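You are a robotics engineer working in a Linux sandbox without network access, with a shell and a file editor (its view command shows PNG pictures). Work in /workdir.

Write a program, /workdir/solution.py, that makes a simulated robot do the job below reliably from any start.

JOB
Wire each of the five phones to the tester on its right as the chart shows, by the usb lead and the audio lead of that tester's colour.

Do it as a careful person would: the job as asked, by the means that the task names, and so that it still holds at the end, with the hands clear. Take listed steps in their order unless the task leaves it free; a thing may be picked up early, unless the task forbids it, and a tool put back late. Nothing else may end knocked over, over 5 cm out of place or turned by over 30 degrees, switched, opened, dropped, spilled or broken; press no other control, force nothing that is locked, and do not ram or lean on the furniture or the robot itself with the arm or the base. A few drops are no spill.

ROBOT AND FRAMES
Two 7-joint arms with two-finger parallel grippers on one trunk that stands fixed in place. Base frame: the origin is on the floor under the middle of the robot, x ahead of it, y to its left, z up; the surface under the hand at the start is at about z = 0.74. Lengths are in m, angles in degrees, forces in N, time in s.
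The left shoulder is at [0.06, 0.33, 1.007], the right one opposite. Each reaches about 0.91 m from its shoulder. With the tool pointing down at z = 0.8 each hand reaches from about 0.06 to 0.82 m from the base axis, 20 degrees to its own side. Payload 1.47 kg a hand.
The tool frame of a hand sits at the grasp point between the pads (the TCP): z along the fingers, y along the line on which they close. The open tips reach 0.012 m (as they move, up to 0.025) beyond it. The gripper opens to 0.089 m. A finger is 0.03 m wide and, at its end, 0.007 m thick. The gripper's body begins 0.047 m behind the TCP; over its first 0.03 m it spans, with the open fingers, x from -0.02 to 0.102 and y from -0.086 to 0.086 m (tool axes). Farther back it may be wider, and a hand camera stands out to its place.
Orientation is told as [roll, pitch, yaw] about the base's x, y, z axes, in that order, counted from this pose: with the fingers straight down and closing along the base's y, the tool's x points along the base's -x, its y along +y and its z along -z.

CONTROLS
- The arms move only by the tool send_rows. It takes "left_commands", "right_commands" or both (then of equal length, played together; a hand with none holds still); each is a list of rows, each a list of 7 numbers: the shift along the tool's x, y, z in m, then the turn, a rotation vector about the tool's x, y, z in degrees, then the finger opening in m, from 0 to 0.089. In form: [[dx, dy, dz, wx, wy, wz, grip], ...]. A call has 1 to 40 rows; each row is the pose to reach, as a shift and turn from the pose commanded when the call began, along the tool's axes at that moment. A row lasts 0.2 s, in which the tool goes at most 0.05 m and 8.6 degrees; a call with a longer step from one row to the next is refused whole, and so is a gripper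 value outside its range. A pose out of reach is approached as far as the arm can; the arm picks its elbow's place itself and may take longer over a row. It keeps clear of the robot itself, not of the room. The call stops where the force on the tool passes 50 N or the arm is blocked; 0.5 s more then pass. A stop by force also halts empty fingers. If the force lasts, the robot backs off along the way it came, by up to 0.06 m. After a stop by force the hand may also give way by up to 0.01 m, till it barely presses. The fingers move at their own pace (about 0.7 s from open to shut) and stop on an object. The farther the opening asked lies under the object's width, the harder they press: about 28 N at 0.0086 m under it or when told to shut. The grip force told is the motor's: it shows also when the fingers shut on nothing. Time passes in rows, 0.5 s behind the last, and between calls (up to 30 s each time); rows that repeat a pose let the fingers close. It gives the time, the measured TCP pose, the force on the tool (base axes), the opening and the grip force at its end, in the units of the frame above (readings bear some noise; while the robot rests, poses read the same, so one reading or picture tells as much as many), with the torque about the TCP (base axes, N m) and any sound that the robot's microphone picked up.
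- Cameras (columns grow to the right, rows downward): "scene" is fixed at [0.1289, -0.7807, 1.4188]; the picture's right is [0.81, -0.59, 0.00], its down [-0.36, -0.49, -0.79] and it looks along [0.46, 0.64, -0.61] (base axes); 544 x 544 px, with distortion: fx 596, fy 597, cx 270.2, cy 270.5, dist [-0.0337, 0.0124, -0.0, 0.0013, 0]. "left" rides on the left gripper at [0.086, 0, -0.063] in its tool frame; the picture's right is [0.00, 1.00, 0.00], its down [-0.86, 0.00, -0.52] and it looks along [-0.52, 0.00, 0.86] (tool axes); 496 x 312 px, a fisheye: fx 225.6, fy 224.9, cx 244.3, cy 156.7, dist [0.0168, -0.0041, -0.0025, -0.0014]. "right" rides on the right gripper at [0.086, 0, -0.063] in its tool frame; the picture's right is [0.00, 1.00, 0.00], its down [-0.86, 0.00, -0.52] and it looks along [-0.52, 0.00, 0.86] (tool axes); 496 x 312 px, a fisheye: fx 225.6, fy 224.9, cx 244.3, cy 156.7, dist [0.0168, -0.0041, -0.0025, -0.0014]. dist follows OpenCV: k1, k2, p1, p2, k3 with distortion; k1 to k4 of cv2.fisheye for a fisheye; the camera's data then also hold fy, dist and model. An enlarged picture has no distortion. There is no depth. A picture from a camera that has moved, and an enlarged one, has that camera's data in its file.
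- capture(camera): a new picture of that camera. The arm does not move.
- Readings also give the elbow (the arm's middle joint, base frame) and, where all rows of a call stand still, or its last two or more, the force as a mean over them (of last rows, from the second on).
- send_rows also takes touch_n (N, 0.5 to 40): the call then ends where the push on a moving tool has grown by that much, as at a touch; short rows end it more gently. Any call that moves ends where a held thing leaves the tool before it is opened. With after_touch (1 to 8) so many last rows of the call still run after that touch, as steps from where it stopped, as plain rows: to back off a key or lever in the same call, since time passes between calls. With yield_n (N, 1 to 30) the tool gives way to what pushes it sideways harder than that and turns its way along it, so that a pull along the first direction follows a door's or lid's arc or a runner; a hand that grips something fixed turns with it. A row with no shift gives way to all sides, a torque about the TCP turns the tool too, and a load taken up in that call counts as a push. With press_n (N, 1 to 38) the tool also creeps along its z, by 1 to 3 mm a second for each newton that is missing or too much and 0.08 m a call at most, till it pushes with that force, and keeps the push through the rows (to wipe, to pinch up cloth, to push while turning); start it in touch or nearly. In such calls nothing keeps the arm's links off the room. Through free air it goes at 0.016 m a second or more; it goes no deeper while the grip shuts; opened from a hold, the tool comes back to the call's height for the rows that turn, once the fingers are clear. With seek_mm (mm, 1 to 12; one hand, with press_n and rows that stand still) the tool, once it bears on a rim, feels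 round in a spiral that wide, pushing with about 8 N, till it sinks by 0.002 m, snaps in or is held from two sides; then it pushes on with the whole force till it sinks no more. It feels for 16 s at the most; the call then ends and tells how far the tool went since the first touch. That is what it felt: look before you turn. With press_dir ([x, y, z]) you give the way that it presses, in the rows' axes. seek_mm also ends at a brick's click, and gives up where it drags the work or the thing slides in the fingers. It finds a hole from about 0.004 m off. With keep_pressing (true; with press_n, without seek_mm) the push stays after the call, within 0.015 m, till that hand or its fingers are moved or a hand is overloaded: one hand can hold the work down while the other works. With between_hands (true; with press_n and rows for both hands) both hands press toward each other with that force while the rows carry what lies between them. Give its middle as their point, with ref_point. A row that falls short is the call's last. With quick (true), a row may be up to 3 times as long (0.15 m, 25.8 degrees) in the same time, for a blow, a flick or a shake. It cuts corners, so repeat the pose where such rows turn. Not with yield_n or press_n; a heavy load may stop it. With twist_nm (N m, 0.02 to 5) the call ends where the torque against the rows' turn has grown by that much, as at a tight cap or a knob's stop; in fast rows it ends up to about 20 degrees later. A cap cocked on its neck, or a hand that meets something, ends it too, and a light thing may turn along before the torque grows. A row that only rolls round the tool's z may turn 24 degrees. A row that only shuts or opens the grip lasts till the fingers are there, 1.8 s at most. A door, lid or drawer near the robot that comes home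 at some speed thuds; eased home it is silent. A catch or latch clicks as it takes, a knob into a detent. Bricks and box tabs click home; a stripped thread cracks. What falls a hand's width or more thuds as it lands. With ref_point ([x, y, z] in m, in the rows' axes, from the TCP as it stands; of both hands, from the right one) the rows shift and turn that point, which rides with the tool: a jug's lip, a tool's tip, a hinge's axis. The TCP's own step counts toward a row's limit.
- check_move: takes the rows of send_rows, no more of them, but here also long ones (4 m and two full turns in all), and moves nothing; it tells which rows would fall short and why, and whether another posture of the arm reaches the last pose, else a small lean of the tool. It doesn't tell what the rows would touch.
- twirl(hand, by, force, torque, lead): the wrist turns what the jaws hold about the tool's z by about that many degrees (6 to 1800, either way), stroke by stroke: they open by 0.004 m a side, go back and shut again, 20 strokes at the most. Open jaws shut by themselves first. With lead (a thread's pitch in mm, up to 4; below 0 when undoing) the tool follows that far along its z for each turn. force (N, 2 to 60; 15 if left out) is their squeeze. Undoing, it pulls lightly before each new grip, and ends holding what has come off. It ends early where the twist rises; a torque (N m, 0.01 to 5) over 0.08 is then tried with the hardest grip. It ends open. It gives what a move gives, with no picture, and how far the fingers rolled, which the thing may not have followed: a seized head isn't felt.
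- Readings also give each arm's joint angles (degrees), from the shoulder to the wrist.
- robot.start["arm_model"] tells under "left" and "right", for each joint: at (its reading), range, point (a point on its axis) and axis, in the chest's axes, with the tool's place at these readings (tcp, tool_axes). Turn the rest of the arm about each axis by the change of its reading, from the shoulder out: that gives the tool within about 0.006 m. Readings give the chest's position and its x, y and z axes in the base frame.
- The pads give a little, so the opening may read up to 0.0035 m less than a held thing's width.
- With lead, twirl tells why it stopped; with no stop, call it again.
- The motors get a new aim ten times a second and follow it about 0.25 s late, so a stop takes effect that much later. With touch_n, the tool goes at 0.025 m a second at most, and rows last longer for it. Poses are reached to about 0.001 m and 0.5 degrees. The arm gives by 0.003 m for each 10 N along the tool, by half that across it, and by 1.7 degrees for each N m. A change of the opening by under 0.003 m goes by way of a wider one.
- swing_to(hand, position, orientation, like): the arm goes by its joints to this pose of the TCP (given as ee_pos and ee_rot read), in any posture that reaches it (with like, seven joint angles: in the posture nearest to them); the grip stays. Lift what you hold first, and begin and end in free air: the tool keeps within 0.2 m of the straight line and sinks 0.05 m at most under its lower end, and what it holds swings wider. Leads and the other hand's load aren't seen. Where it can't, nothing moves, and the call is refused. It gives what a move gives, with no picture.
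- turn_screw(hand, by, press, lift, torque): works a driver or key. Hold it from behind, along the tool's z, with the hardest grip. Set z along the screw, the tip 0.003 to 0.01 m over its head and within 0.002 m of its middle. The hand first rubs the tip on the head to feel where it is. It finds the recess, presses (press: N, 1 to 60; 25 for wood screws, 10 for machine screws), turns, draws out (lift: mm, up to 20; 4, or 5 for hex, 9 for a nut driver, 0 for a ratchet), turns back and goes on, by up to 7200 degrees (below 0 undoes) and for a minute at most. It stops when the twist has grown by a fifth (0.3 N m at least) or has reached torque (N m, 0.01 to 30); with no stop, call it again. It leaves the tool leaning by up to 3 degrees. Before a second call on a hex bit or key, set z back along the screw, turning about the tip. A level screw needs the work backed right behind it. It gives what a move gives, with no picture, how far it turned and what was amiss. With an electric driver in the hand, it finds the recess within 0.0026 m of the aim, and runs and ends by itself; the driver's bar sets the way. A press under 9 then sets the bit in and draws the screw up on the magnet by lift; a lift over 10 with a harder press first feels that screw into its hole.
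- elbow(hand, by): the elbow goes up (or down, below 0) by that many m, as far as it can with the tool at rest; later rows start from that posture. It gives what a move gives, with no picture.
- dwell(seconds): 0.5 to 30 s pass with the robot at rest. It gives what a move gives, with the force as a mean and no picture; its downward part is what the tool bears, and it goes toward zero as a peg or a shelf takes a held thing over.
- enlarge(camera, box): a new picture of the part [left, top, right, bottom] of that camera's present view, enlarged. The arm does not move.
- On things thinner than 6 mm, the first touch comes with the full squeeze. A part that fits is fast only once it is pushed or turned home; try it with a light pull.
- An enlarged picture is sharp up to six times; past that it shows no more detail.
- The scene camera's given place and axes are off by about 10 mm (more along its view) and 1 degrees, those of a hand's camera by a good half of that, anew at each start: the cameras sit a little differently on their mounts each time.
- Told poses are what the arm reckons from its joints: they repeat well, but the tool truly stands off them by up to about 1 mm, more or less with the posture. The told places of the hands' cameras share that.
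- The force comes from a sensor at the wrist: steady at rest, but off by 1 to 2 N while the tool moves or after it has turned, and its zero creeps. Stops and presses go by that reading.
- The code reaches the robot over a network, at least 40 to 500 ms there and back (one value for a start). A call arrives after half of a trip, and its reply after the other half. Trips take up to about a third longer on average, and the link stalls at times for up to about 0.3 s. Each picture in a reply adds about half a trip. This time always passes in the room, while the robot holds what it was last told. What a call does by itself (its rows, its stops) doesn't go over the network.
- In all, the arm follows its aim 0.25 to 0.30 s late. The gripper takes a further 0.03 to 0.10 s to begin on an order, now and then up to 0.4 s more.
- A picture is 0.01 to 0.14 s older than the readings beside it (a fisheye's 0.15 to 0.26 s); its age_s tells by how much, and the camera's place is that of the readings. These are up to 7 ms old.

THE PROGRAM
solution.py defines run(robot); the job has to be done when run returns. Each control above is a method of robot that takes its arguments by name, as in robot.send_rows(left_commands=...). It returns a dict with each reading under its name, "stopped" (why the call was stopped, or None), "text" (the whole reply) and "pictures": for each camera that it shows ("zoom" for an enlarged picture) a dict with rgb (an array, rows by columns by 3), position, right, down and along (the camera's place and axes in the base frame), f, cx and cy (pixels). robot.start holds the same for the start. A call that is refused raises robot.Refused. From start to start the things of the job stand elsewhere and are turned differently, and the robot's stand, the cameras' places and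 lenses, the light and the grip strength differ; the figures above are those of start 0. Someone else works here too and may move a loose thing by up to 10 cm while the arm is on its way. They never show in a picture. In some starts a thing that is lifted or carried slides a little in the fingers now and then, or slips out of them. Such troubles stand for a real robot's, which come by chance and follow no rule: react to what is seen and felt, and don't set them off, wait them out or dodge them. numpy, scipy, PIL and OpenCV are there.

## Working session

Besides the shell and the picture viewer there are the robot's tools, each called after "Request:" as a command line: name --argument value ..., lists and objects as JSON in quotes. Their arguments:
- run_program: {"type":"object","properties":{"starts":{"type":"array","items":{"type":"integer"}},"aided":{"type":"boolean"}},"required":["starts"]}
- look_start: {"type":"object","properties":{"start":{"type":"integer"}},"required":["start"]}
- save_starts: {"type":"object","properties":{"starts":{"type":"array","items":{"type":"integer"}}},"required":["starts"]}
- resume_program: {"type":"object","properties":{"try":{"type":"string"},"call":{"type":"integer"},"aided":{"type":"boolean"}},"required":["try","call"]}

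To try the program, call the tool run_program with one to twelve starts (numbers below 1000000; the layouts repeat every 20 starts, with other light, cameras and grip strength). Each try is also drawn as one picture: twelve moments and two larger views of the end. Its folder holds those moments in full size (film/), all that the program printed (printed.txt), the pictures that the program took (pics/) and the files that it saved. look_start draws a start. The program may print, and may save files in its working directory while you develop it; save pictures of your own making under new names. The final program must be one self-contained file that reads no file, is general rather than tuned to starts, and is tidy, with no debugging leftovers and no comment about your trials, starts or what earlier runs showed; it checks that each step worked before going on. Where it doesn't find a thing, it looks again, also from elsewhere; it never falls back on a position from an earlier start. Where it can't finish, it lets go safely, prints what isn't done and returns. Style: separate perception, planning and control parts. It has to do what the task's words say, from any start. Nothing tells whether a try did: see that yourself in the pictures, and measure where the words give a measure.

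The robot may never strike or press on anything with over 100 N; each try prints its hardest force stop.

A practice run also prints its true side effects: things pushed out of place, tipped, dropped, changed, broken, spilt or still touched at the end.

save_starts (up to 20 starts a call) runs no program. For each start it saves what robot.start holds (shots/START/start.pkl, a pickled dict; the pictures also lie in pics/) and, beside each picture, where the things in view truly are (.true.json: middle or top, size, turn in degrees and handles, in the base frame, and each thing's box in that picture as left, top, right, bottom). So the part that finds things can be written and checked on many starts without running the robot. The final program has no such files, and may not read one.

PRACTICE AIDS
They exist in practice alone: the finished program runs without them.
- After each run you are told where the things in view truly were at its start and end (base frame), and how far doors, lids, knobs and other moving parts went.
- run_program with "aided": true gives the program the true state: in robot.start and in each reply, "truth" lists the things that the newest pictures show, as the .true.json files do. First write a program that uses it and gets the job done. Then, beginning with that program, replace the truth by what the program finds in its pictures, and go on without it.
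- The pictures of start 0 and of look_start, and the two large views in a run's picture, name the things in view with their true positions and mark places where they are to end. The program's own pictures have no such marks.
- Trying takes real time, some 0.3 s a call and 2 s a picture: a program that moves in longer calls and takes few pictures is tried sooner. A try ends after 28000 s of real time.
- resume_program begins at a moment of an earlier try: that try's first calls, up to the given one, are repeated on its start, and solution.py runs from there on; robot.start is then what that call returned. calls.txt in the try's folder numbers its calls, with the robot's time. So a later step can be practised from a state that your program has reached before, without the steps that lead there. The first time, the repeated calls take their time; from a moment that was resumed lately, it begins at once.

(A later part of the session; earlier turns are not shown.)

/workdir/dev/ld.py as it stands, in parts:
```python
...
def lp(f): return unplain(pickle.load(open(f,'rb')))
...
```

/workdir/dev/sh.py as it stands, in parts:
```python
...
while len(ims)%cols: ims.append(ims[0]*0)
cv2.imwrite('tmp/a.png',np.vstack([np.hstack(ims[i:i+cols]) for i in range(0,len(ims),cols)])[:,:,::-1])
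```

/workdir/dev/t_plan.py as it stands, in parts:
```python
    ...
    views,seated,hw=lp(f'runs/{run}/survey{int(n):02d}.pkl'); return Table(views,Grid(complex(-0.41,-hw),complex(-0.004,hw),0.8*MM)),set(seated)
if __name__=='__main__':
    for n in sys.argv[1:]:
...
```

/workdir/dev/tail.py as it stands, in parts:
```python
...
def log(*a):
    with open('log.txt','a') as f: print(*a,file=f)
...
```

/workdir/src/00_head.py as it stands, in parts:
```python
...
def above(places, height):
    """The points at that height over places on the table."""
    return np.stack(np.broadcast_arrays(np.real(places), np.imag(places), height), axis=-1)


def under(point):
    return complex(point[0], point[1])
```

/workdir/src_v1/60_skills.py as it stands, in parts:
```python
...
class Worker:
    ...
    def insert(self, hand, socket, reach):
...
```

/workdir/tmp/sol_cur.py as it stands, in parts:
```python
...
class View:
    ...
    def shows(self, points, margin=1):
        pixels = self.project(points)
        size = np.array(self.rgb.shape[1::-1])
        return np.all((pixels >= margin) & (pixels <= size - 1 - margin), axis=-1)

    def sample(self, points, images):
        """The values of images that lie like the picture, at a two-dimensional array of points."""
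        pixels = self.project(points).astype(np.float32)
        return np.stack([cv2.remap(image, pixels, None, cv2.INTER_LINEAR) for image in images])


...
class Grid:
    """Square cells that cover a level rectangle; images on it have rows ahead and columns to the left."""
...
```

Request:
run_program --starts '[42,44,46,48,49,50,53,54,55,57,58,59]'

```text
start 42: the program ran to its end; ended at 1256 s after 694 calls; force stops 0; side effects: none; picture: runs/017_start42/film.png
truly, at the start (base frame, m): red charging lead middle [0.534, 0.177, 0.742]; red small usb plug middle [0.634, 0.188, 0.744], turned -96.0 degrees; red wide usb plug middle [0.629, 0.147, 0.744], turned -96.0 degrees; red audio lead middle [0.463, 0.251, 0.742]; red audio plug middle [0.566, 0.253, 0.744], turned -100.0 degrees; red audio plug middle [0.558, 0.212, 0.744], turned -100.0 degrees; yellow charging lead middle [0.525, 0.353, 0.742]; yellow small usb plug middle [0.624, 0.34, 0.744], turned -109.0 degrees; yellow wide usb plug middle [0.61, 0.301, 0.744], turned -109.0 degrees; yellow audio lead middle [0.477, -0.01, 0.743]; yellow audio plug middle [0.582, 0.014, 0.744], turned -85.0 degrees; yellow audio plug middle [0.574, -0.026, 0.744], turned -84.0 degrees; green charging lead middle [0.556, -0.164, 0.742]; green small usb plug middle [0.656, -0.154, 0.744], turned -96.0 degrees; green wide usb plug middle [0.651, -0.196, 0.744], turned -96.0 degrees; green audio lead middle [0.565, 0.052, 0.742]
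truly, at the end (base frame, m): red charging lead middle [0.593, 0.278, 0.76]; red small usb plug middle [0.689, 0.306, 0.776], turned -90.0 degrees; red wide usb plug middle [0.689, 0.247, 0.776], turned -90.0 degrees; red audio lead middle [0.596, 0.274, 0.759]; red audio plug middle [0.693, 0.332, 0.776], turned -90.0 degrees; red audio plug middle [0.693, 0.215, 0.776], turned -90.0 degrees; yellow charging lead middle [0.594, 0.114, 0.759]; yellow small usb plug middle [0.689, 0.148, 0.776], turned -90.0 degrees; yellow wide usb plug middle [0.689, 0.089, 0.776], turned -90.0 degrees; yellow audio lead middle [0.596, 0.113, 0.76]; yellow audio plug middle [0.693, 0.174, 0.776], turned -90.0 degrees; yellow audio plug middle [0.693, 0.057, 0.776], turned -90.0 degrees; green charging lead middle [0.594, -0.049, 0.76]; green small usb plug middle [0.689, -0.01, 0.776], turned -90.0 degrees; green wide usb plug middle [0.689, -0.069, 0.776], turned -90.0 degrees; green audio lead middle [0.606, -0.029, 0.756]
Not done: blue usb lead into the tester.
wall 1921 cpu 182 moves 19 seeks 0 setbacks 9

start 44: the program ran to its end; ended at 879 s after 452 calls; force stops 0; side effects: none; picture: runs/017_start44/film.png
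truly, at the start (base frame, m): red charging lead middle [0.382, 0.188, 0.742]; red small usb plug middle [0.48, 0.168, 0.744], turned -114.0 degrees; red wide usb plug middle [0.463, 0.13, 0.744], turned -113.0 degrees; red audio lead middle [0.442, 0.169, 0.745]; red audio plug middle [0.542, 0.183, 0.744], turned -92.0 degrees; red audio plug middle [0.541, 0.141, 0.744], turned -92.0 degrees; yellow charging lead middle [0.372, 0.354, 0.742]; yellow small usb plug middle [0.468, 0.326, 0.744], turned -118.0 degrees; yellow wide usb plug middle [0.447, 0.289, 0.744], turned -118.0 degrees; yellow audio lead middle [0.417, 0.039, 0.742]; yellow audio plug middle [0.515, 0.007, 0.744], turned -120.0 degrees; yellow audio plug middle [0.494, -0.029, 0.744], turned -120.0 degrees; green charging lead middle [0.439, -0.166, 0.742]; green small usb plug middle [0.537, -0.145, 0.744], turned -90.0 degrees; green wide usb plug middle [0.537, -0.187, 0.744], turned -90.0 degrees; green audio lead middle [0.432, 0.113, 0.746]
truly, at the end (base frame, m): red charging lead middle [0.493, 0.275, 0.76]; red small usb plug middle [0.589, 0.306, 0.776], turned -90.0 degrees; red wide usb plug middle [0.589, 0.247, 0.776], turned -90.0 degrees; red audio lead middle [0.496, 0.278, 0.76]; red audio plug middle [0.593, 0.332, 0.776], turned -90.0 degrees; red audio plug middle [0.593, 0.215, 0.776], turned -90.0 degrees; yellow charging lead middle [0.494, 0.118, 0.759]; yellow small usb plug middle [0.589, 0.148, 0.776], turned -90.0 degrees; yellow wide usb plug middle [0.589, 0.089, 0.776], turned -90.0 degrees; yellow audio lead middle [0.496, 0.117, 0.761]; yellow audio plug middle [0.593, 0.174, 0.776], turned -90.0 degrees; yellow audio plug middle [0.593, 0.057, 0.776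], turned -90.0 degrees; green charging lead middle [0.496, -0.024, 0.759]; green small usb plug middle [0.589, -0.009, 0.776], turned -90.0 degrees; green wide usb plug middle [0.589, -0.069, 0.776], turned -90.0 degrees; green audio lead middle [0.496, -0.042, 0.763]
All plugs are seated.
wall 1311 cpu 123 moves 6 seeks 0 setbacks 0

start 46: the program ran to its end; ended at 1175 s after 548 calls; force stops 0; side effects: none; picture: runs/017_start46/film.png
truly, at the start (base frame, m): red charging lead middle [0.383, 0.128, 0.742]; red small usb plug middle [0.46, 0.192, 0.744], turned -62.0 degrees; red wide usb plug middle [0.479, 0.155, 0.744], turned -62.0 degrees; red audio lead middle [0.446, 0.279, 0.742]; red audio plug middle [0.549, 0.284, 0.744], turned -99.0 degrees; red audio plug middle [0.542, 0.243, 0.744], turned -99.0 degrees; yellow charging lead middle [0.366, 0.352, 0.742]; yellow small usb plug middle [0.463, 0.327, 0.744], turned -116.0 degrees; yellow wide usb plug middle [0.443, 0.29, 0.745], turned -116.0 degrees; yellow audio lead middle [0.439, -0.007, 0.742]; yellow audio plug middle [0.537, 0.026, 0.744], turned -83.0 degrees; yellow audio plug middle [0.542, -0.016, 0.744], turned -83.0 degrees; green charging lead middle [0.384, -0.184, 0.743]; green small usb plug middle [0.478, -0.154, 0.744], turned -86.0 degrees; green wide usb plug middle [0.486, -0.193, 0.744], turned -83.0 degrees; green audio lead middle [0.363, 0.01, 0.743]
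truly, at the end (base frame, m): red charging lead middle [0.497, 0.296, 0.761]; red small usb plug middle [0.589, 0.306, 0.776], turned -90.0 degrees; red wide usb plug middle [0.589, 0.247, 0.776], turned -90.0 degrees; red audio lead middle [0.496, 0.273, 0.759]; red audio plug middle [0.593, 0.332, 0.776], turned -90.0 degrees; red audio plug middle [0.593, 0.215, 0.776], turned -90.0 degrees; yellow charging lead middle [0.494, 0.12, 0.76]; yellow small usb plug middle [0.589, 0.148, 0.776], turned -90.0 degrees; yellow wide usb plug middle [0.589, 0.089, 0.776], turned -90.0 degrees; yellow audio lead middle [0.496, 0.114, 0.761]; yellow audio plug middle [0.593, 0.174, 0.776], turned -90.0 degrees; yellow audio plug middle [0.593, 0.057, 0.776], turned -90.0 degrees; green charging lead middle [0.53, -0.081, 0.765]; green small usb plug middle [0.589, -0.01, 0.776], turned -88.0 degrees; green wide usb plug middle [0.588, -0.068, 0.775], turned -91.0 degrees; green audio lead middle [0.497, -0.041, 0.759]
All plugs are seated.
wall 1687 cpu 124 moves 8 seeks 1 setbacks 4

start 48: the program ran to its end; ended at 1247 s after 727 calls; force stops 0; side effects: none; picture: runs/017_start48/film.png
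truly, at the start (base frame, m): red charging lead middle [0.525, 0.237, 0.742]; red small usb plug middle [0.625, 0.228, 0.744], turned -107.0 degrees; red wide usb plug middle [0.612, 0.188, 0.744], turned -107.0 degrees; red audio lead middle [0.535, 0.328, 0.742]; red audio plug middle [0.633, 0.358, 0.744], turned -85.0 degrees; red audio plug middle [0.637, 0.316, 0.744], turned -85.0 degrees; yellow charging lead middle [0.433, 0.334, 0.742]; yellow small usb plug middle [0.523, 0.379, 0.744], turned -76.0 degrees; yellow wide usb plug middle [0.533, 0.338, 0.744], turned -75.0 degrees; yellow audio lead middle [0.545, 0.042, 0.743]; yellow audio plug middle [0.649, 0.062, 0.744], turned -90.0 degrees; yellow audio plug middle [0.642, 0.027, 0.744], turned -87.0 degrees; green charging lead middle [0.543, -0.134, 0.742]; green small usb plug middle [0.637, -0.101, 0.744], turned -82.0 degrees; green wide usb plug middle [0.642, -0.142, 0.744], turned -82.0 degrees; green audio lead middle [0.476, 0.107, 0.742]
truly, at the end (base frame, m): red charging lead middle [0.593, 0.331, 0.758]; red small usb plug middle [0.689, 0.356, 0.776], turned -90.0 degrees; red wide usb plug middle [0.689, 0.297, 0.774], turned -90.0 degrees; red audio lead middle [0.597, 0.325, 0.758]; red audio plug middle [0.693, 0.382, 0.776], turned -90.0 degrees; red audio plug middle [0.693, 0.265, 0.776], turned -90.0 degrees; yellow charging lead middle [0.594, 0.168, 0.759]; yellow small usb plug middle [0.689, 0.198, 0.776], turned -90.0 degrees; yellow wide usb plug middle [0.689, 0.139, 0.776], turned -90.0 degrees; yellow audio lead middle [0.652, 0.205, 0.776]; yellow audio plug middle [0.693, 0.107, 0.776], turned -90.0 degrees; yellow audio plug middle [0.693, 0.224, 0.776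], turned -21.0 degrees; green charging lead middle [0.593, 0.011, 0.759]; green small usb plug middle [0.689, 0.04, 0.776], turned -90.0 degrees; green wide usb plug middle [0.689, -0.019, 0.776], turned -90.0 degrees; green audio lead middle [0.597, 0.013, 0.759]
Not done: yellow audio lead into the phone.
wall 1986 cpu 172 moves 22 seeks 2 setbacks 11

start 49: the program ran to its end; ended at 1528 s after 900 calls; force stops 0; side effects: none; picture: runs/017_start49/film.png
truly, at the start (base frame, m): red charging lead middle [0.413, 0.153, 0.742]; red small usb plug middle [0.51, 0.174, 0.744], turned -90.0 degrees; red wide usb plug middle [0.511, 0.132, 0.744], turned -91.0 degrees; red audio lead middle [0.312, 0.147, 0.741]; red audio plug middle [0.419, 0.156, 0.744], turned -92.0 degrees; red audio plug middle [0.406, 0.117, 0.744], turned -94.0 degrees; yellow charging lead middle [0.456, 0.294, 0.742]; yellow small usb plug middle [0.546, 0.338, 0.744], turned -76.0 degrees; yellow wide usb plug middle [0.556, 0.297, 0.744], turned -76.0 degrees; yellow audio lead middle [0.408, 0.017, 0.742]; yellow audio plug middle [0.513, 0.0, 0.744], turned -109.0 degrees; yellow audio plug middle [0.493, -0.037, 0.744], turned -109.0 degrees; green charging lead middle [0.39, -0.205, 0.743]; green small usb plug middle [0.46, -0.133, 0.744], turned -55.0 degrees; green wide usb plug middle [0.483, -0.168, 0.745], turned -59.0 degrees; green audio lead middle [0.398, 0.063, 0.743]
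truly, at the end (base frame, m): red charging lead middle [0.494, 0.272, 0.758]; red small usb plug middle [0.589, 0.306, 0.776], turned -90.0 degrees; red wide usb plug middle [0.589, 0.247, 0.775], turned -90.0 degrees; red audio lead middle [0.497, 0.268, 0.76]; red audio plug middle [0.593, 0.332, 0.776], turned -90.0 degrees; red audio plug middle [0.593, 0.215, 0.776], turned -90.0 degrees; yellow charging lead middle [0.494, 0.118, 0.759]; yellow small usb plug middle [0.589, 0.148, 0.776], turned -90.0 degrees; yellow wide usb plug middle [0.589, 0.089, 0.776], turned -90.0 degrees; yellow audio lead middle [0.496, 0.116, 0.761]; yellow audio plug middle [0.593, 0.174, 0.776], turned -90.0 degrees; yellow audio plug middle [0.593, 0.057, 0.776], turned -90.0 degrees; green charging lead middle [0.508, -0.079, 0.763]; green small usb plug middle [0.589, -0.009, 0.776], turned -90.0 degrees; green wide usb plug middle [0.589, -0.069, 0.776], turned -90.0 degrees; green audio lead middle [0.499, -0.053, 0.757]
Not done: purple usb lead into the phone.
Not done: purple usb lead into the tester.
Not done: purple audio lead into the phone.
wall 2452 cpu 214 moves 25 seeks 0 setbacks 21

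start 50: the program ran to its end; ended at 999 s after 529 calls; force stops 0; side effects: none; picture: runs/017_start50/film.png
truly, at the start (base frame, m): red charging lead middle [0.412, 0.151, 0.742]; red small usb plug middle [0.509, 0.175, 0.744], turned -88.0 degrees; red wide usb plug middle [0.51, 0.133, 0.744], turned -88.0 degrees; red audio lead middle [0.506, 0.196, 0.742]; red audio plug middle [0.59, 0.23, 0.744], turned -59.0 degrees; red audio plug middle [0.612, 0.194, 0.744], turned -59.0 degrees; yellow charging lead middle [0.441, 0.313, 0.742]; yellow small usb plug middle [0.535, 0.346, 0.744], turned -82.0 degrees; yellow wide usb plug middle [0.54, 0.305, 0.744], turned -82.0 degrees; yellow audio lead middle [0.474, 0.015, 0.742]; yellow audio plug middle [0.577, 0.018, 0.744], turned -100.0 degrees; yellow audio plug middle [0.57, -0.023, 0.744], turned -100.0 degrees; green charging lead middle [0.492, -0.129, 0.742]; green small usb plug middle [0.59, -0.142, 0.744], turned -109.0 degrees; green wide usb plug middle [0.579, -0.182, 0.744], turned -109.0 degrees; green audio lead middle [0.48, 0.106, 0.742]
truly, at the end (base frame, m): red charging lead middle [0.543, 0.281, 0.76]; red small usb plug middle [0.639, 0.306, 0.776], turned -90.0 degrees; red wide usb plug middle [0.639, 0.247, 0.776], turned -90.0 degrees; red audio lead middle [0.551, 0.292, 0.759]; red audio plug middle [0.643, 0.332, 0.776], turned -90.0 degrees; red audio plug middle [0.643, 0.215, 0.776], turned -90.0 degrees; yellow charging lead middle [0.544, 0.121, 0.76]; yellow small usb plug middle [0.639, 0.148, 0.776], turned -90.0 degrees; yellow wide usb plug middle [0.639, 0.089, 0.776], turned -90.0 degrees; yellow audio lead middle [0.564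, 0.078, 0.766]; yellow audio plug middle [0.643, 0.174, 0.776], turned -90.0 degrees; yellow audio plug middle [0.643, 0.057, 0.776], turned -89.0 degrees; green charging lead middle [0.548, -0.019, 0.757]; green small usb plug middle [0.639, -0.011, 0.775], turned -84.0 degrees; green wide usb plug middle [0.639, -0.068, 0.776], turned -90.0 degrees; green audio lead middle [0.552, -0.028, 0.762]
All plugs are seated.
wall 1521 cpu 126 moves 8 seeks 1 setbacks 4

start 53: the program ran to its end; ended at 1682 s after 1053 calls; force stops 0; side effects: none; picture: runs/017_start53/film.png
truly, at the start (base frame, m): red charging lead middle [0.505, 0.273, 0.742]; red small usb plug middle [0.605, 0.285, 0.744], turned -95.0 degrees; red wide usb plug middle [0.6, 0.243, 0.744], turned -95.0 degrees; red audio lead middle [0.525, 0.343, 0.742]; red audio plug middle [0.628, 0.356, 0.744], turned -94.0 degrees; red audio plug middle [0.625, 0.315, 0.744], turned -94.0 degrees; yellow charging lead middle [0.533, 0.43, 0.742]; yellow small usb plug middle [0.633, 0.434, 0.744], turned -100.0 degrees; yellow wide usb plug middle [0.625, 0.393, 0.744], turned -100.0 degrees; yellow audio lead middle [0.498, 0.106, 0.742]; yellow audio plug middle [0.601, 0.117, 0.744], turned -96.0 degrees; yellow audio plug middle [0.597, 0.075, 0.744], turned -96.0 degrees; green charging lead middle [0.536, -0.042, 0.743]; green small usb plug middle [0.638, -0.052, 0.744], turned -102.0 degrees; green wide usb plug middle [0.622, -0.087, 0.744], turned -106.0 degrees; green audio lead middle [0.477, 0.165, 0.742]
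truly, at the end (base frame, m): red charging lead middle [0.593, 0.376, 0.76]; red small usb plug middle [0.689, 0.406, 0.776], turned -90.0 degrees; red wide usb plug middle [0.689, 0.347, 0.776], turned -90.0 degrees; red audio lead middle [0.596, 0.376, 0.759]; red audio plug middle [0.693, 0.432, 0.776], turned -91.0 degrees; red audio plug middle [0.693, 0.315, 0.776], turned -90.0 degrees; yellow charging lead middle [0.596, 0.228, 0.761]; yellow small usb plug middle [0.688, 0.248, 0.777], turned -90.0 degrees; yellow wide usb plug middle [0.689, 0.189, 0.776], turned -90.0 degrees; yellow audio lead middle [0.596, 0.216, 0.761]; yellow audio plug middle [0.693, 0.274, 0.776], turned -90.0 degrees; yellow audio plug middle [0.693, 0.157, 0.776], turned -90.0 degrees; green charging lead middle [0.628, 0.104, 0.766]; green small usb plug middle [0.689, 0.09, 0.776], turned -89.0 degrees; green wide usb plug middle [0.688, 0.031, 0.776], turned -90.0 degrees; green audio lead middle [0.594, 0.055, 0.759]
Not done: green audio lead into the phone.
Not done: purple usb lead into the phone.
Not done: purple usb lead into the tester.
Not done: purple audio lead into the phone.
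wall 2429 cpu 273 moves 35 seeks 0 setbacks 32

start 54: the program ran to its end; ended at 1035 s after 556 calls; force stops 0; side effects: none; picture: runs/017_start54/film.png
truly, at the start (base frame, m): red charging lead middle [0.431, 0.058, 0.742]; red small usb plug middle [0.53, 0.073, 0.744], turned -94.0 degrees; red wide usb plug middle [0.527, 0.031, 0.744], turned -94.0 degrees; red audio lead middle [0.497, 0.106, 0.742]; red audio plug middle [0.592, 0.138, 0.744], turned -75.0 degrees; red audio plug middle [0.603, 0.097, 0.744], turned -75.0 degrees; yellow charging lead middle [0.483, 0.233, 0.742]; yellow small usb plug middle [0.582, 0.247, 0.744], turned -94.0 degrees; yellow wide usb plug middle [0.579, 0.205, 0.744], turned -94.0 degrees; yellow audio lead middle [0.513, -0.121, 0.742]; yellow audio plug middle [0.611, -0.087, 0.744], turned -82.0 degrees; yellow audio plug middle [0.614, -0.128, 0.744], turned -84.0 degrees; green charging lead middle [0.515, -0.253, 0.742]; green small usb plug middle [0.614, -0.24, 0.744], turned -94.0 degrees; green wide usb plug middle [0.611, -0.281, 0.744], turned -94.0 degrees; green audio lead middle [0.521, 0.001, 0.742]
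truly, at the end (base frame, m): red charging lead middle [0.543, 0.182, 0.76]; red small usb plug middle [0.639, 0.206, 0.776], turned -90.0 degrees; red wide usb plug middle [0.639, 0.147, 0.776], turned -90.0 degrees; red audio lead middle [0.547, 0.18, 0.759]; red audio plug middle [0.643, 0.232, 0.776], turned -90.0 degrees; red audio plug middle [0.643, 0.115, 0.776], turned -89.0 degrees; yellow charging lead middle [0.545, 0.013, 0.759]; yellow small usb plug middle [0.639, 0.048, 0.776], turned -90.0 degrees; yellow wide usb plug middle [0.639, -0.011, 0.776], turned -90.0 degrees; yellow audio lead middle [0.546, 0.015, 0.759]; yellow audio plug middle [0.643, 0.075, 0.776], turned -91.0 degrees; yellow audio plug middle [0.643, -0.043, 0.776], turned -90.0 degrees; green charging lead middle [0.543, -0.138, 0.76]; green small usb plug middle [0.639, -0.109, 0.776], turned -90.0 degrees; green wide usb plug middle [0.639, -0.169, 0.776], turned -90.0 degrees; green audio lead middle [0.56, -0.168, 0.759]
All plugs are seated.
wall 1568 cpu 165 moves 10 seeks 0 setbacks 5

start 55: the program ran to its end; ended at 874 s after 453 calls; force stops 0; side effects: none; picture: runs/017_start55/film.png
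truly, at the start (base frame, m): red charging lead middle [0.473, 0.14, 0.742]; red small usb plug middle [0.567, 0.174, 0.744], turned -83.0 degrees; red wide usb plug middle [0.572, 0.132, 0.744], turned -83.0 degrees; red audio lead middle [0.447, 0.254, 0.742]; red audio plug middle [0.548, 0.275, 0.744], turned -90.0 degrees; red audio plug middle [0.548, 0.233, 0.744], turned -90.0 degrees; yellow charging lead middle [0.446, 0.315, 0.742]; yellow small usb plug middle [0.54, 0.35, 0.744], turned -81.0 degrees; yellow wide usb plug middle [0.546, 0.308, 0.744], turned -81.0 degrees; yellow audio lead middle [0.456, 0.043, 0.744]; yellow audio plug middle [0.556, 0.014, 0.744], turned -115.0 degrees; yellow audio plug middle [0.534, -0.022, 0.744], turned -115.0 degrees; green charging lead middle [0.486, -0.154, 0.742]; green small usb plug middle [0.586, -0.143, 0.744], turned -95.0 degrees; green wide usb plug middle [0.582, -0.184, 0.744], turned -95.0 degrees; green audio lead middle [0.454, 0.081, 0.742]
truly, at the end (base frame, m): red charging lead middle [0.543, 0.278, 0.76]; red small usb plug middle [0.639, 0.306, 0.776], turned -90.0 degrees; red wide usb plug middle [0.639, 0.247, 0.776], turned -90.0 degrees; red audio lead middle [0.546, 0.273, 0.759]; red audio plug middle [0.643, 0.332, 0.776], turned -90.0 degrees; red audio plug middle [0.643, 0.215, 0.776], turned -90.0 degrees; yellow charging lead middle [0.544, 0.118, 0.759]; yellow small usb plug middle [0.639, 0.148, 0.776], turned -90.0 degrees; yellow wide usb plug middle [0.639, 0.089, 0.776], turned -90.0 degrees; yellow audio lead middle [0.546, 0.117, 0.762]; yellow audio plug middle [0.643, 0.174, 0.776], turned -90.0 degrees; yellow audio plug middle [0.643, 0.057, 0.776],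 turned -90.0 degrees; green charging lead middle [0.543, -0.039, 0.759]; green small usb plug middle [0.639, -0.009, 0.776], turned -90.0 degrees; green wide usb plug middle [0.639, -0.069, 0.776], turned -90.0 degrees; green audio lead middle [0.547, -0.039, 0.759]
All plugs are seated.
wall 1320 cpu 116 moves 6 seeks 0 setbacks 0

start 57: the program ran to its end; ended at 1581 s after 1070 calls; force stops 0; side effects: none; picture: runs/017_start57/film.png
truly, at the start (base frame, m): red charging lead middle [0.381, 0.21, 0.742]; red small usb plug middle [0.478, 0.184, 0.744], turned -117.0 degrees; red wide usb plug middle [0.458, 0.146, 0.744], turned -117.0 degrees; red audio lead middle [0.447, 0.216, 0.745]; red audio plug middle [0.549, 0.222, 0.744], turned -99.0 degrees; red audio plug middle [0.542, 0.18, 0.744], turned -99.0 degrees; yellow charging lead middle [0.393, 0.304, 0.742]; yellow small usb plug middle [0.484, 0.346, 0.744], turned -78.0 degrees; yellow wide usb plug middle [0.493, 0.304, 0.744], turned -78.0 degrees; yellow audio lead middle [0.416, -0.033, 0.742]; yellow audio plug middle [0.507, 0.016, 0.744], turned -73.0 degrees; yellow audio plug middle [0.519, -0.024, 0.744], turned -73.0 degrees; green charging lead middle [0.371, -0.154, 0.742]; green small usb plug middle [0.47, -0.144, 0.744], turned -96.0 degrees; green wide usb plug middle [0.465, -0.186, 0.744], turned -96.0 degrees; green audio lead middle [0.448, 0.106, 0.742]
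truly, at the end (base frame, m): red charging lead middle [0.469, 0.23, 0.751]; red small usb plug middle [0.526, 0.28, 0.744], turned 131.0 degrees; red wide usb plug middle [0.504, 0.258, 0.749], turned 75.0 degrees; red audio lead middle [0.504, 0.253, 0.759]; red audio plug middle [0.593, 0.332, 0.776], turned -90.0 degrees; red audio plug middle [0.593, 0.215, 0.776], turned -90.0 degrees; yellow charging lead middle [0.523, 0.168, 0.761]; yellow small usb plug middle [0.589, 0.148, 0.776], turned -90.0 degrees; yellow wide usb plug middle [0.589, 0.089, 0.776], turned -90.0 degrees; yellow audio lead middle [0.509, 0.125, 0.759]; yellow audio plug middle [0.593, 0.174, 0.776], turned 90.0 degrees; yellow audio plug middle [0.593, 0.057, 0.776], turned -90.0 degrees; green charging lead middle [0.494, -0.046, 0.759]; green small usb plug middle [0.589, -0.01, 0.776], turned -90.0 degrees; green wide usb plug middle [0.589, -0.069, 0.776], turned -90.0 degrees; green audio lead middle [0.497, -0.052, 0.762]
Not done: red usb lead into the phone.
Not done: red usb lead into the tester.
wall 2595 cpu 239 moves 19 seeks 2 setbacks 21

start 58: the program ran to its end; ended at 1551 s after 731 calls; force stops 0; side effects: none; picture: runs/017_start58/film.png
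truly, at the start (base frame, m): red charging lead middle [0.402, 0.2, 0.742]; red small usb plug middle [0.501, 0.185, 0.744], turned -111.0 degrees; red wide usb plug middle [0.486, 0.146, 0.744], turned -111.0 degrees; red audio lead middle [0.452, 0.311, 0.745]; red audio plug middle [0.551, 0.287, 0.744], turned -115.0 degrees; red audio plug middle [0.533, 0.249, 0.744], turned -115.0 degrees; yellow charging lead middle [0.373, 0.336, 0.742]; yellow small usb plug middle [0.473, 0.333, 0.744], turned -103.0 degrees; yellow wide usb plug middle [0.463, 0.292, 0.744], turned -103.0 degrees; yellow audio lead middle [0.422, 0.01, 0.742]; yellow audio plug middle [0.525, 0.007, 0.744], turned -104.0 degrees; yellow audio plug middle [0.515, -0.034, 0.744], turned -104.0 degrees; green charging lead middle [0.374, -0.147, 0.742]; green small usb plug middle [0.474, -0.143, 0.744], turned -100.0 degrees; green wide usb plug middle [0.467, -0.185, 0.744], turned -100.0 degrees; green audio lead middle [0.412, 0.072, 0.742]
truly, at the end (base frame, m): red charging lead middle [0.493, 0.28, 0.76]; red small usb plug middle [0.589, 0.306, 0.776], turned -90.0 degrees; red wide usb plug middle [0.589, 0.247, 0.776], turned -90.0 degrees; red audio lead middle [0.497, 0.276, 0.76]; red audio plug middle [0.593, 0.332, 0.776], turned -90.0 degrees; red audio plug middle [0.593, 0.215, 0.776], turned -90.0 degrees; yellow charging lead middle [0.494, 0.116, 0.761]; yellow small usb plug middle [0.589, 0.148, 0.776], turned -90.0 degrees; yellow wide usb plug middle [0.589, 0.089, 0.776], turned -90.0 degrees; yellow audio lead middle [0.496, 0.116, 0.759]; yellow audio plug middle [0.593, 0.174, 0.776], turned -90.0 degrees; yellow audio plug middle [0.593, 0.057, 0.776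], turned -90.0 degrees; green charging lead middle [0.522, -0.071, 0.766]; green small usb plug middle [0.589, -0.01, 0.776], turned -90.0 degrees; green wide usb plug middle [0.588, -0.068, 0.777], turned -90.0 degrees; green audio lead middle [0.496, -0.042, 0.759]
All plugs are seated.
wall 2191 cpu 166 moves 18 seeks 4 setbacks 10

start 59: the program ran to its end; ended at 1444 s after 802 calls; force stops 0; side effects: none; picture: runs/017_start59/film.png
truly, at the start (base frame, m): red charging lead middle [0.559, 0.168, 0.742]; red small usb plug middle [0.659, 0.175, 0.744], turned -98.0 degrees; red wide usb plug middle [0.652, 0.134, 0.744], turned -98.0 degrees; red audio lead middle [0.57, 0.265, 0.742]; red audio plug middle [0.656, 0.325, 0.744], turned -90.0 degrees; red audio plug middle [0.656, 0.283, 0.744], turned -90.0 degrees; yellow charging lead middle [0.461, 0.287, 0.742]; yellow small usb plug middle [0.553, 0.325, 0.744], turned -79.0 degrees; yellow wide usb plug middle [0.56, 0.284, 0.744], turned -79.0 degrees; yellow audio lead middle [0.55, -0.038, 0.742]; yellow audio plug middle [0.648, -0.005, 0.744], turned -83.0 degrees; yellow audio plug middle [0.653, -0.046, 0.744], turned -83.0 degrees; green charging lead middle [0.467, -0.135, 0.742]; green small usb plug middle [0.567, -0.131, 0.744], turned -100.0 degrees; green wide usb plug middle [0.559, -0.173, 0.744], turned -100.0 degrees; green audio lead middle [0.542, 0.061, 0.742]
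truly, at the end (base frame, m): red charging lead middle [0.584, 0.308, 0.752]; red small usb plug middle [0.689, 0.306, 0.775], turned -90.0 degrees; red wide usb plug middle [0.624, 0.224, 0.749], turned -79.0 degrees; red audio lead middle [0.602, 0.257, 0.755]; red audio plug middle [0.693, 0.332, 0.776], turned -89.0 degrees; red audio plug middle [0.693, 0.215, 0.776], turned -90.0 degrees; yellow charging lead middle [0.594, 0.125, 0.761]; yellow small usb plug middle [0.689, 0.148, 0.776], turned -90.0 degrees; yellow wide usb plug middle [0.689, 0.089, 0.776], turned -90.0 degrees; yellow audio lead middle [0.597, 0.121, 0.758]; yellow audio plug middle [0.693, 0.174, 0.776], turned -90.0 degrees; yellow audio plug middle [0.693, 0.057, 0.776], turned -90.0 degrees; green charging lead middle [0.59, -0.099, 0.756]; green small usb plug middle [0.664, -0.069, 0.744], turned -88.0 degrees; green wide usb plug middle [0.688, -0.068, 0.777], turned -91.0 degrees; green audio lead middle [0.597, -0.041, 0.756]
Not done: red usb lead into the tester.
Not done: green usb lead into the phone.
wall 2209 cpu 208 moves 22 seeks 1 setbacks 23
```

```bash
cd /workdir && cat > dev/an.py <<'EOF'
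# compact story of a run: one line per irregular step
import sys,re,glob
SH={'lead is caught or has slipped':'CAUGHT','fingers did not get just that lead':'MISS','fingers did not get just the plug':'MISS','lead is no longer where it was':'GONE','plug is no longer where it was':'GONE','fingers did not get down to the table':'HIGH','plug did not go in':'NOTIN','plug cannot be taken as it lies':'NOROOM','plug lay on its side':'SIDE','lead has slipped':'SLIP'}
mx=int(sys.argv[1]) if sys.argv[1].isdigit() else 99
for run in sorted(r for a in sys.argv[1:] for r in glob.glob('/workdir/runs/'+a)):
    out=[]; last=''
    for l in open(f'{run}/log.txt'):
        l=l.strip(); p=l.split()
        if l.startswith('saved'):
            last=p[1][0]+p[2]
            if p[1]=='survey': out.append(['s'+p[2]])
        elif not out: continue
        elif l.startswith('offers'): out[-1].append('%.0f'%float(p[1].split(':')[1]) if len(p)>1 else 'NONE')
        elif l.startswith('move'): out[-1].append(f'{p[1]}')
        elif l.startswith('close'): out[-1].append(f'{p[1]}')
        elif l.startswith('held'):
            d=float(re.search(r'droop (\S+)',l)[1])
            if abs(d)>=5: out[-1].append(f'DROOP{d:.0f}')
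        elif l.startswith('push') or l.startswith('seek'):
            if not(p[1]=='True' and p[0]=='push'): out[-1].append(f'{p[0].upper()}-{p[1][0]}{p[2]}]')
        elif l.startswith('SETBACK'):
            t=' '.join(p[3:] if p[2]=='the' else p[2:]); out[-1].append('!'+SH.get(t,t))
        elif l.startswith('gaps') and re.search(r'None|\((\'\w+\'), (np.float\d+\()?(1\.[3-9]|[2-9])',l): out[-1].append('GAPS'+re.sub(r"np.float64|[(),'\[\]]",'',l[4:]))
    s='== '+run[14:]+':'
    for o in out[:mx]:
        if len(o)==3 and float(o[1])<8 and len(o[2])==5: s+=' '+o[2]
        else: s+=' ['+' '.join(o)+']'
    print(s)
EOF
python3 dev/an.py 45 '017*'
```

```text
== 017_start42: [s1 7 yut/lP] rap/l rat/l rup/l rut/l yut/l yup/l [s8 8 gut/rP] but/r [s10 3 bup/lc !MISS] [s11 4 bup/lc] [s12 6 bup/rc !MISS] [s13 7 bup/rc !CAUGHT] [s14 8 bup/rc] [s15 12 bat/rP] put/r [s17 -1 pup/r DROOP20] pat/r [s19 -2 pap/rb] [s20 1 pap/rb] pap/r [s22 17 yap/lb] gat/r gap/l [s25 9 yap/lb] [s26 10 bap/r] [s27 5 bat/r PUSH-F[-2.0]] [s28 10 gup/r] [s29 9 gut/r] [s30 13 bup/rc !CAUGHT] [s31 13 yap/lr] [s32 -4 bup/r !HIGH] [s33 2 yap/l DROOP5] yat/l [s35 8 bup/rc !MISS] [s36 10 bup/rc] [s37 -6 bup/r GAPS blue audio 1.6 audio 0.1 wide None small 0.6 PUSH-F[-0.6] GAPS blue audio 1.5 wide None GAPS blue wide None GAPS purple audio 0.1 wide 0.1 audio 0.3 small 1.6 PUSH-F[0.0]] [s38 NONE] [s39 12 but/rc !GONE] [s40 NONE] [s41 15 but/rc !GONE] [s42 NONE] [s43 15 but/rc !GONE] [s44 NONE] [s45 NONE]
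== 017_start44: [s1 8 gup/rP] [s2 4 pat/rP] but/r bup/r bap/r bat/r put/r pup/r pat/r [s10 1 pap/rb] pap/r [s12 4 yat/lP] gup/r gut/r gat/r gap/l [s17 10 yup/lP] [s18 8 rap/l] rat/l rup/l [s21 2 rut/lb] rut/l yut/l yup/l yap/l yat/r
== 017_start46: [s1 4 bap/rP] put/r pup/r pat/r [s5 -2 pap/rb] pap/r [s7 8 rup/lP] [s8 2 yut/l PUSH-F[2.6]] yup/l rat/l rap/l rup/l rut/l yap/l yat/l [s16 8 gup/rP] bap/r [s18 -4 bat/r !HIGH] bat/r but/r [s21 6 gut/rP] [s22 8 gup/rP] bup/r [s24 2 gup/r DROOP-6] gut/r [s26 7 gap/lr] [s27 11 gap/lr] gap/l [s29 -4 gat/r !MISS] [s30 -4 gat/l !MISS] [s31 -0 gat/r !CAUGHT] [s32 -0 gat/l DROOP-5 PUSH-F[-12.3] SEEK-F[-5.3]]
== 017_start48: [s1 3 bat/rP] pup/r put/r pat/r pap/r [s6 4 gup/rP] bap/r [s8 -3 bat/r !MISS] [s9 1 bat/r !HIGH] but/r [s11 4 bup/rc !GONE] bup/r [s13 4 bat/r !HIGH] [s14 4 bat/rb !CAUGHT] [s15 5 bat/rb] bat/r [s17 10 yut/lP] rat/l [s19 6 yut/lP] rap/l [s21 11 gat/lP] [s22 8 rut/lP] yut/l yup/l rup/l [s26 2 rut/lb] [s27 -5 rut/l DROOP12 PUSH-F[-5.8] SEEK-T[-4.4]] [s28 6 yat/lb] [s29 9 yat/lb] gup/l gut/r [s32 10 gat/r] gap/l [s34 12 yat/lb] [s35 15 yat/lb] [s36 18 yat/l] [s37 17 yap/lc !GONE] [s38 18 yap/lc !GONE] [s39 20 yap/lc] [s40 14 yap/lb] [s41 -3 yap/l DROOP-12 PUSH-F[-11.9] SEEK-F[-4.7] GAPS yellow audio 0.3 wide 0.1 audio 5.3 small 0.0 PUSH-F[-5.6] GAPS yellow audio 7.7 PUSH-F[-7.8] GAPS yellow audio 6.6 PUSH-F[-6.2]] [s42 22 yap/lc !GONE] [s43 26 yap/lc !GONE] [s44 29 yap/lc !GONE] [s45 31 yap/lc !GONE]
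== 017_start49: [s1 7 yut/lP] rup/l rut/l [s4 1 rap/l DROOP6] [s5 -1 rat/lb] rat/l [s7 6 gap/lP] yut/l [s9 -4 yup/l !MISS] yup/l yap/l [s12 8 gap/lP] [s13 9 gat/lP] yat/r [s15 8 bup/lP] gat/r gap/l gup/r gut/r [s20 10 pap/rP] bap/r [s22 20 put/rP] bat/r pat/r [s25 5 pap/rb !CAUGHT] [s26 2 pap/rb] [s27 8 pap/rc !HIGH] [s28 11 put/rb] [s29 0 pap/r PUSH-F[-0.7] !NOTIN] [s30 8 pap/rb !MISS] [s31 11 pap/rc !GONE] [s32 14 pup/rb !MISS] [s33 16 but/r !HIGH] [s34 18 pup/rb !MISS] [s35 19 bup/r] [s36 14 but/r] [s37 24 pup/rb] [s38 18 pup/r !MISS] [s39 2 pap/r !NOROOM] [s40 7 put/r !GONE] [s41 18 put/rb !MISS] [s42 10 put/r !NOROOM] [s43 18 pup/rb !MISS] [s44 20 put/r !GONE] [s45 21 pup/rb]
== 017_start50: [s1 4 bap/rP] pup/r put/r pat/r [s5 -2 pap/rb] pap/r [s7 5 yup/lP] rap/l rat/l rup/l [s11 -4 rut/l !HIGH] rut/l [s13 4 gap/lP] yut/l yup/l yap/l yat/l [s18 12 bup/lP] gup/r gut/r bap/r bat/r but/r bup/r [s25 13 gap/lc !MISS] [s26 11 gap/lb] gat/r [s28 -6 gap/l DROOP12 PUSH-F[-10.6] SEEK-F[-9.3] !NOTIN] [s29 5 gap/r !CAUGHT] [s30 8 gap/lc] [s31 -6 gap/l PUSH-F[-2.3]]
== 017_start53: [s1 5 yut/lP] rat/l rap/l rup/l rut/l [s6 4 gap/lP] yut/l yap/l yat/l [s10 10 bap/rP] put/r [s12 -2 pup/rb] pup/r [s14 7 pat/rb] [s15 1 pat/r DROOP10 PUSH-F[-2.5]] [s16 8 pap/rc !GONE] [s17 10 pap/rc !GONE] [s18 12 pap/rc !GONE] [s19 14 gut/rP] but/r bup/r gup/l gut/l bap/r bat/r [s26 9 gap/l !HIGH] [s27 10 gap/lb !HIGH] [s28 13 gap/l !HIGH] [s29 11 gap/lr] gat/r [s31 -4 gap/l DROOP5 PUSH-F[-2.5] !NOTIN] [s32 8 yup/lc] [s33 -4 yup/l PUSH-F[3.4]] [s34 10 gap/lc !GONE] [s35 11 gap/lc !GONE] [s36 14 gap/lc !GONE] [s37 14 pap/rc !GONE] [s38 15 pap/rc !GONE] [s39 17 gap/lc !GONE] [s40 19 pap/rc !GONE] [s41 19 pap/rc !GONE] [s42 21 pap/rc !GONE] [s43 21 gap/lc !GONE] [s44 22 pap/rc !GONE] [s45 12 gap/lc !GONE]
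== 017_start54: [s1 5 yut/lP] rat/l rap/l rup/l [s5 -5 rut/l !HIGH] rut/l [s7 4 gat/rP] yut/r [s9 -4 yup/l !MISS] [s10 -0 yup/l !MISS] yap/l yat/r [s13 3 yup/l !CAUGHT] [s14 4 yup/lb] [s15 5 but/rP] gat/r gap/r gup/r gut/r [s20 7 pap/rP] bap/r bat/r pup/r put/r pat/r [s26 2 pap/rb] [s27 4 pap/rb] pap/r [s29 8 yup/lc !MISS] [s30 9 yup/lc] yup/l [s32 11 bup/rr] bup/r but/r
== 017_start55: [s1 4 yup/lP] rat/l rap/l rup/l rut/l [s6 9 gut/rP] [s7 4 pap/rP] but/r bup/r bap/r bat/r [s12 7 pup/rr] pup/r put/r pat/r pap/r [s17 12 yap/lP] gat/r gap/l yut/l yup/l yap/l yat/r [s24 11 gup/lr] gut/r gup/r
== 017_start57: [s1 5 gut/rP] [s2 5 yap/rP] gup/r gut/r gat/r gap/l [s7 5 yut/lP] rap/l rat/l rup/l [s11 6 but/rb] but/r bup/r bap/r [s15 9 rut/lb] yap/l yat/r yut/l [s19 8 yup/l PUSH-F[-1.6] PUSH-F[-4.6] !NOTIN] [s20 7 rut/lc] [s21 -4 rut/l DROOP6 PUSH-F[-7.0] SEEK-T[0.1]] [s22 9 bat/rc !CAUGHT] bat/r put/r pup/r pap/r [s27 8 pat/rc !HIGH] pat/r [s29 18 yup/lc !CAUGHT] [s30 21 yup/lc !CAUGHT] [s31 26 yup/lc !CAUGHT] [s32 20 yup/lc] [s33 -4 yup/l PUSH-F[-7.4] SEEK-F[-2.0] !CAUGHT] [s34 -2 yup/r !HIGH] [s35 10 yup/lc !HIGH] [s36 -0 yup/l !HIGH] [s37 1 yup/r PUSH-F[-4.4] !NOTIN] [s38 1 yup/l GAPS red audio None audio 1.2 small None wide None PUSH-F[-0.3] GAPS red audio None audio 0.9 small None wide None GAPS red audio None small None wide None GAPS yellow wide None audio 2.0 small 0.3 audio 0.0 PUSH-F[-0.1] GAPS yellow wide None audio 1.0 GAPS yellow wide None GAPS purple small 0.7 wide -0.3 audio -0.1 audio 1.7 PUSH-F[-0.2]] [s39 9 rat/l !HIGH] [s40 9 rat/lc] [s41 5 rat/l !HIGH] rup/l [s43 -6 rut/l !MISS] yut/l [s45 -2 rut/l PUSH-F[-3.8] PUSH-F[-4.4] !NOTIN]
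== 017_start58: [s1 9 rut/lP] [s2 6 gap/lP] yap/l [s4 6 gat/lP] [s5 -6 yat/r PUSH-F[-12.1] SEEK-F[-3.6]] [s6 6 bup/rP] [s7 2 gup/r PUSH-F[-4.9] SEEK-T[1.5]] gut/r [s9 4 pap/rP] but/r [s11 -4 bup/r PUSH-F[-4.6] SEEK-T[1.6]] bap/r bat/r [s14 4 pat/r PUSH-F[-11.9] SEEK-T[-0.4]] put/r [s16 -2 pup/rb] [s17 2 pap/rb] pap/r [s19 3 pup/rb] pup/r [s21 8 yup/lr] rat/l rap/l yut/l yup/l rup/l [s27 2 rut/lb] rut/l [s29 NONE] [s30 12 gat/r !NOROOM] [s31 17 gat/lr !CAUGHT] [s32 17 gat/lc !GONE] [s33 16 gap/lc !MISS] [s34 19 gat/lc !GONE] [s35 18 gat/lc] [s36 3 gat/r PUSH-F[-4.2]] [s37 -6 gap/l GAPS green audio -1.9 wide None audio -1.2 small -1.9 GAPS green wide None GAPS green wide None GAPS blue audio -1.2 small -0.7 wide None audio -0.9 GAPS blue wide None GAPS blue wide None] [s38 -4 gut/l !HIGH] gut/r [s40 10 but/rc !CAUGHT] [s41 3 but/r !CAUGHT] [s42 -0 but/r !CAUGHT] [s43 16 but/rc !CAUGHT] [s44 10 but/rc] but/r
== 017_start59: [s1 4 yup/lP] [s2 5 bat/rP] put/r pup/r pat/r pap/r but/r [s8 6 yap/rP] gat/r gap/l [s11 4 rut/lP] yap/l [s13 -3 yat/r PUSH-F[-2.7] !NOTIN] yut/l rat/l rap/l yup/l [s18 7 gut/rb] bap/r bat/r [s21 7 gut/r !MISS] [s22 -3 bup/r !NOROOM] [s23 11 yat/lc !GONE] [s24 12 gut/l DROOP19 PUSH-F[-12.7] SEEK-F[-11.5] !NOTIN] [s25 13 rut/lP] [s26 6 yat/lc !CAUGHT] [s27 8 yat/lc !CAUGHT] [s28 -6 yat/l DROOP6] [s29 15 gut/lb] [s30 16 bup/lc] [s31 13 bup/r] [s32 14 gut/lb] [s33 13 gut/r] [s34 16 rup/lc !MISS] [s35 16 rut/lc !MISS] [s36 18 rut/lc] [s37 9 rup/l PUSH-F[-3.0] !NOTIN] [s38 22 rup/lc] [s39 20 rup/lr] [s40 0 rut/l !MISS] rup/l [s42 -1 rut/l !SIDE] [s43 2 rut/l !GONE] [s44 22 rut/lc !CAUGHT] [s45 6 rut/l !SIDE]
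```

```bash
cd /workdir && cat > dev/sv.py <<'EOF'
# usage: sv.py run n1 n2 a-b ...  : top-down true-colour mosaics of surveys; run may be '017:42'; '@v,hw' zooms on a part
import sys; sys.path.insert(0,'dev')
from ld import *
def mosaic(views,v0=0,hw=0.45,cell=0.0014,u0=-0.36,u1=0.0):
    g=Grid(complex(u0,v0-hw),complex(u1,v0+hw-1e-6),cell); out=np.zeros((*g.shape,3),np.uint8); near=np.full(g.shape,9.)
    for v in views:
        P=above(g.places,0.002); im=np.moveaxis(v.sample(P,[cv2.GaussianBlur(v.rgb,(0,0),0.5)[...,i].copy() for i in range(3)]),0,-1)
        d=np.abs(g.places.imag-v.position[1])+1e-3*np.abs(g.places.imag-under(v.position+0.35*v.axes[:,2]).imag); b=v.shows(P)&(d<near); out[b]=im[b]; near[b]=d[b]
    return out[::-1,::-1].copy()
if __name__=='__main__':
    ims=[]; run=None; v0,hw=0,0.45
    for a in sys.argv[1:]:
        if 'start' in a: run=a; continue
        if ':' in a: run=a.replace(':','_start'); continue
        if a[0]=='@': v0,hw=map(float,a[1:].split(',')); continue
        r=list(map(int,a.split('-')))
        for n in range(r[0],r[-1]+1):
            d=lp(f'runs/{run}/survey{n:02d}.pkl'); im=mosaic(d[0],v0,hw); cv2.putText(im,run[9:]+':s%d'%n,(4,im.shape[0]-6),0,0.5,(255,0,255),1); ims.append(np.pad(im,((0,3),(0,3),(0,0))))
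    w=max(i.shape[1] for i in ims); ims=[np.pad(i,((0,0),(0,w-i.shape[1]),(0,0))) for i in ims]; c=min(1950//w,len(ims))
    while len(ims)%c: ims.append(ims[0]*0)
    cv2.imwrite('tmp/a.png',np.vstack([np.hstack(ims[i:i+c]) for i in range(0,len(ims),c)])[:,:,::-1])
EOF
python3 dev/sv.py 017:42 @-0.15,0.22 8-15 17-22 017:49 19-28
```

```text
(no output)
```

View /workdir/tmp/a.png

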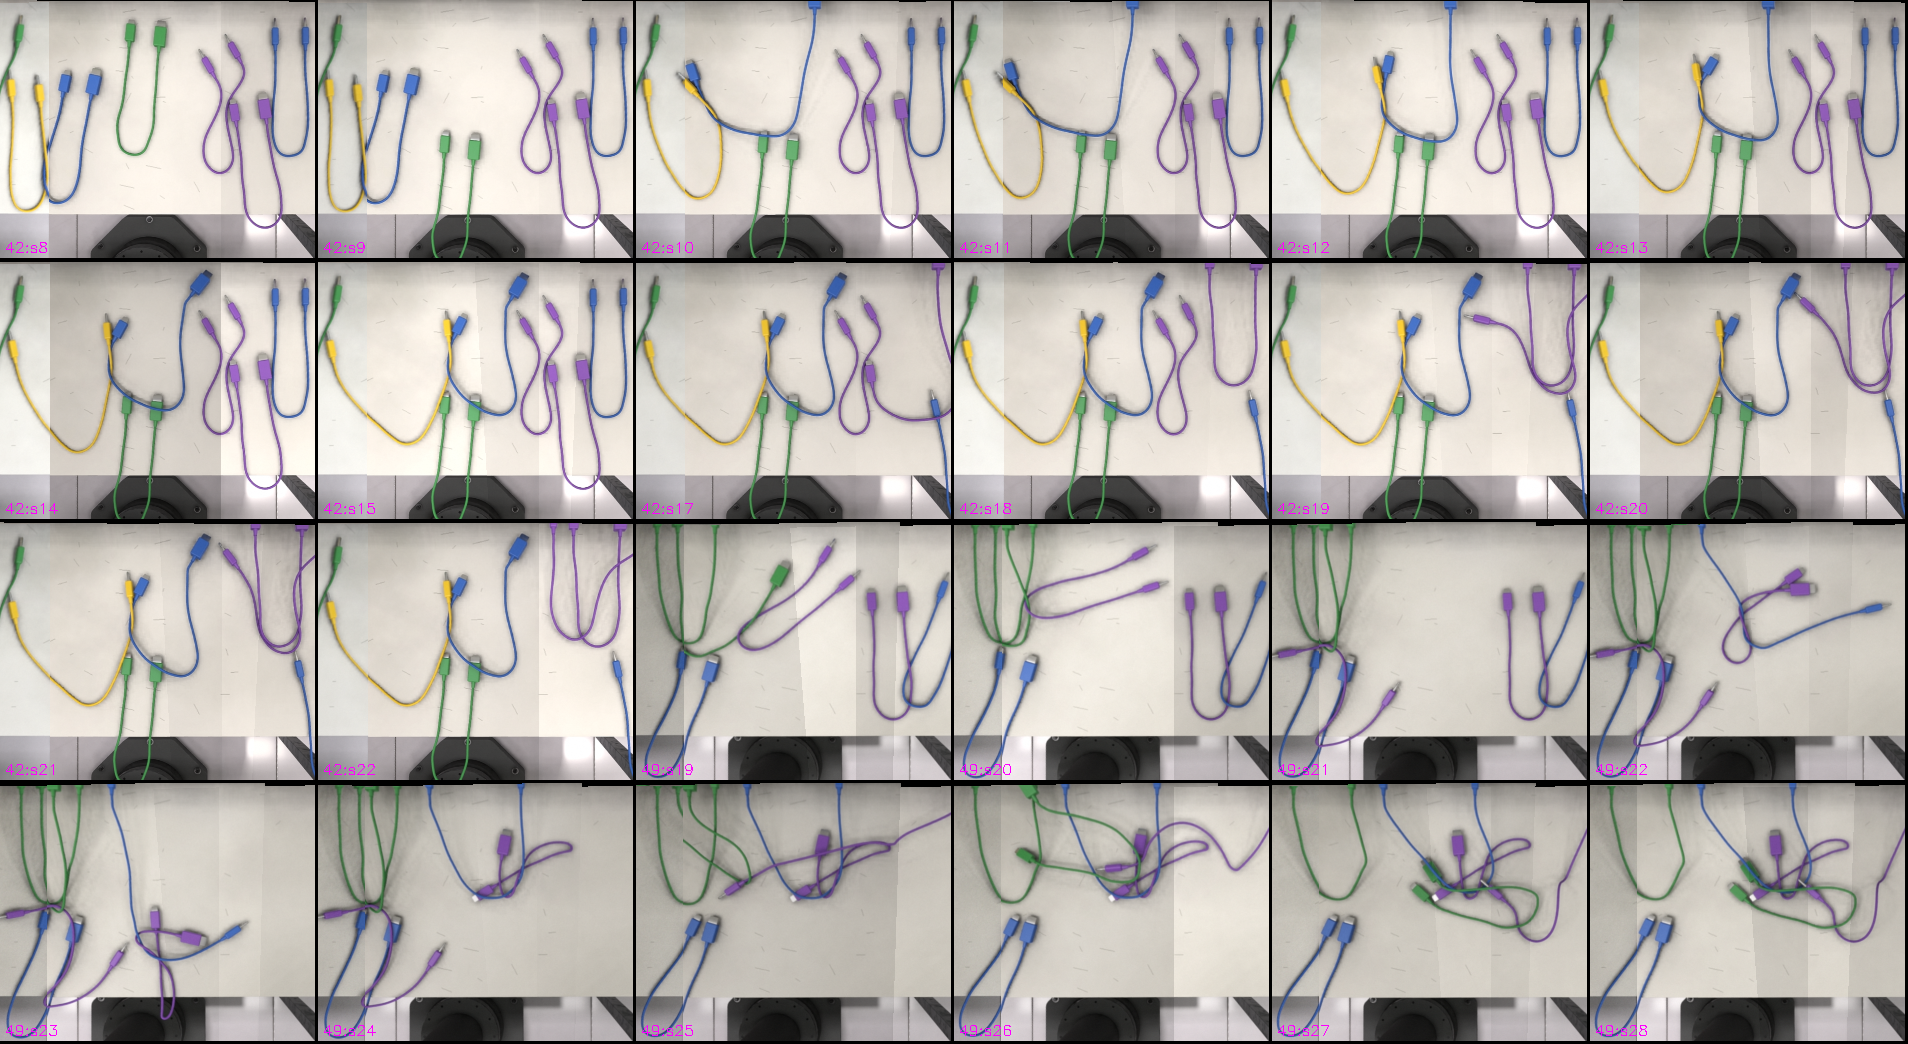

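```bash
cd /workdir && python3 dev/sv.py 017:48 @0.15,0.22 21-32 34-37 40-41 017:53 @0.15,0.22 7-10 @-0.2,0.22 10-17
```

```text
(no output)
```

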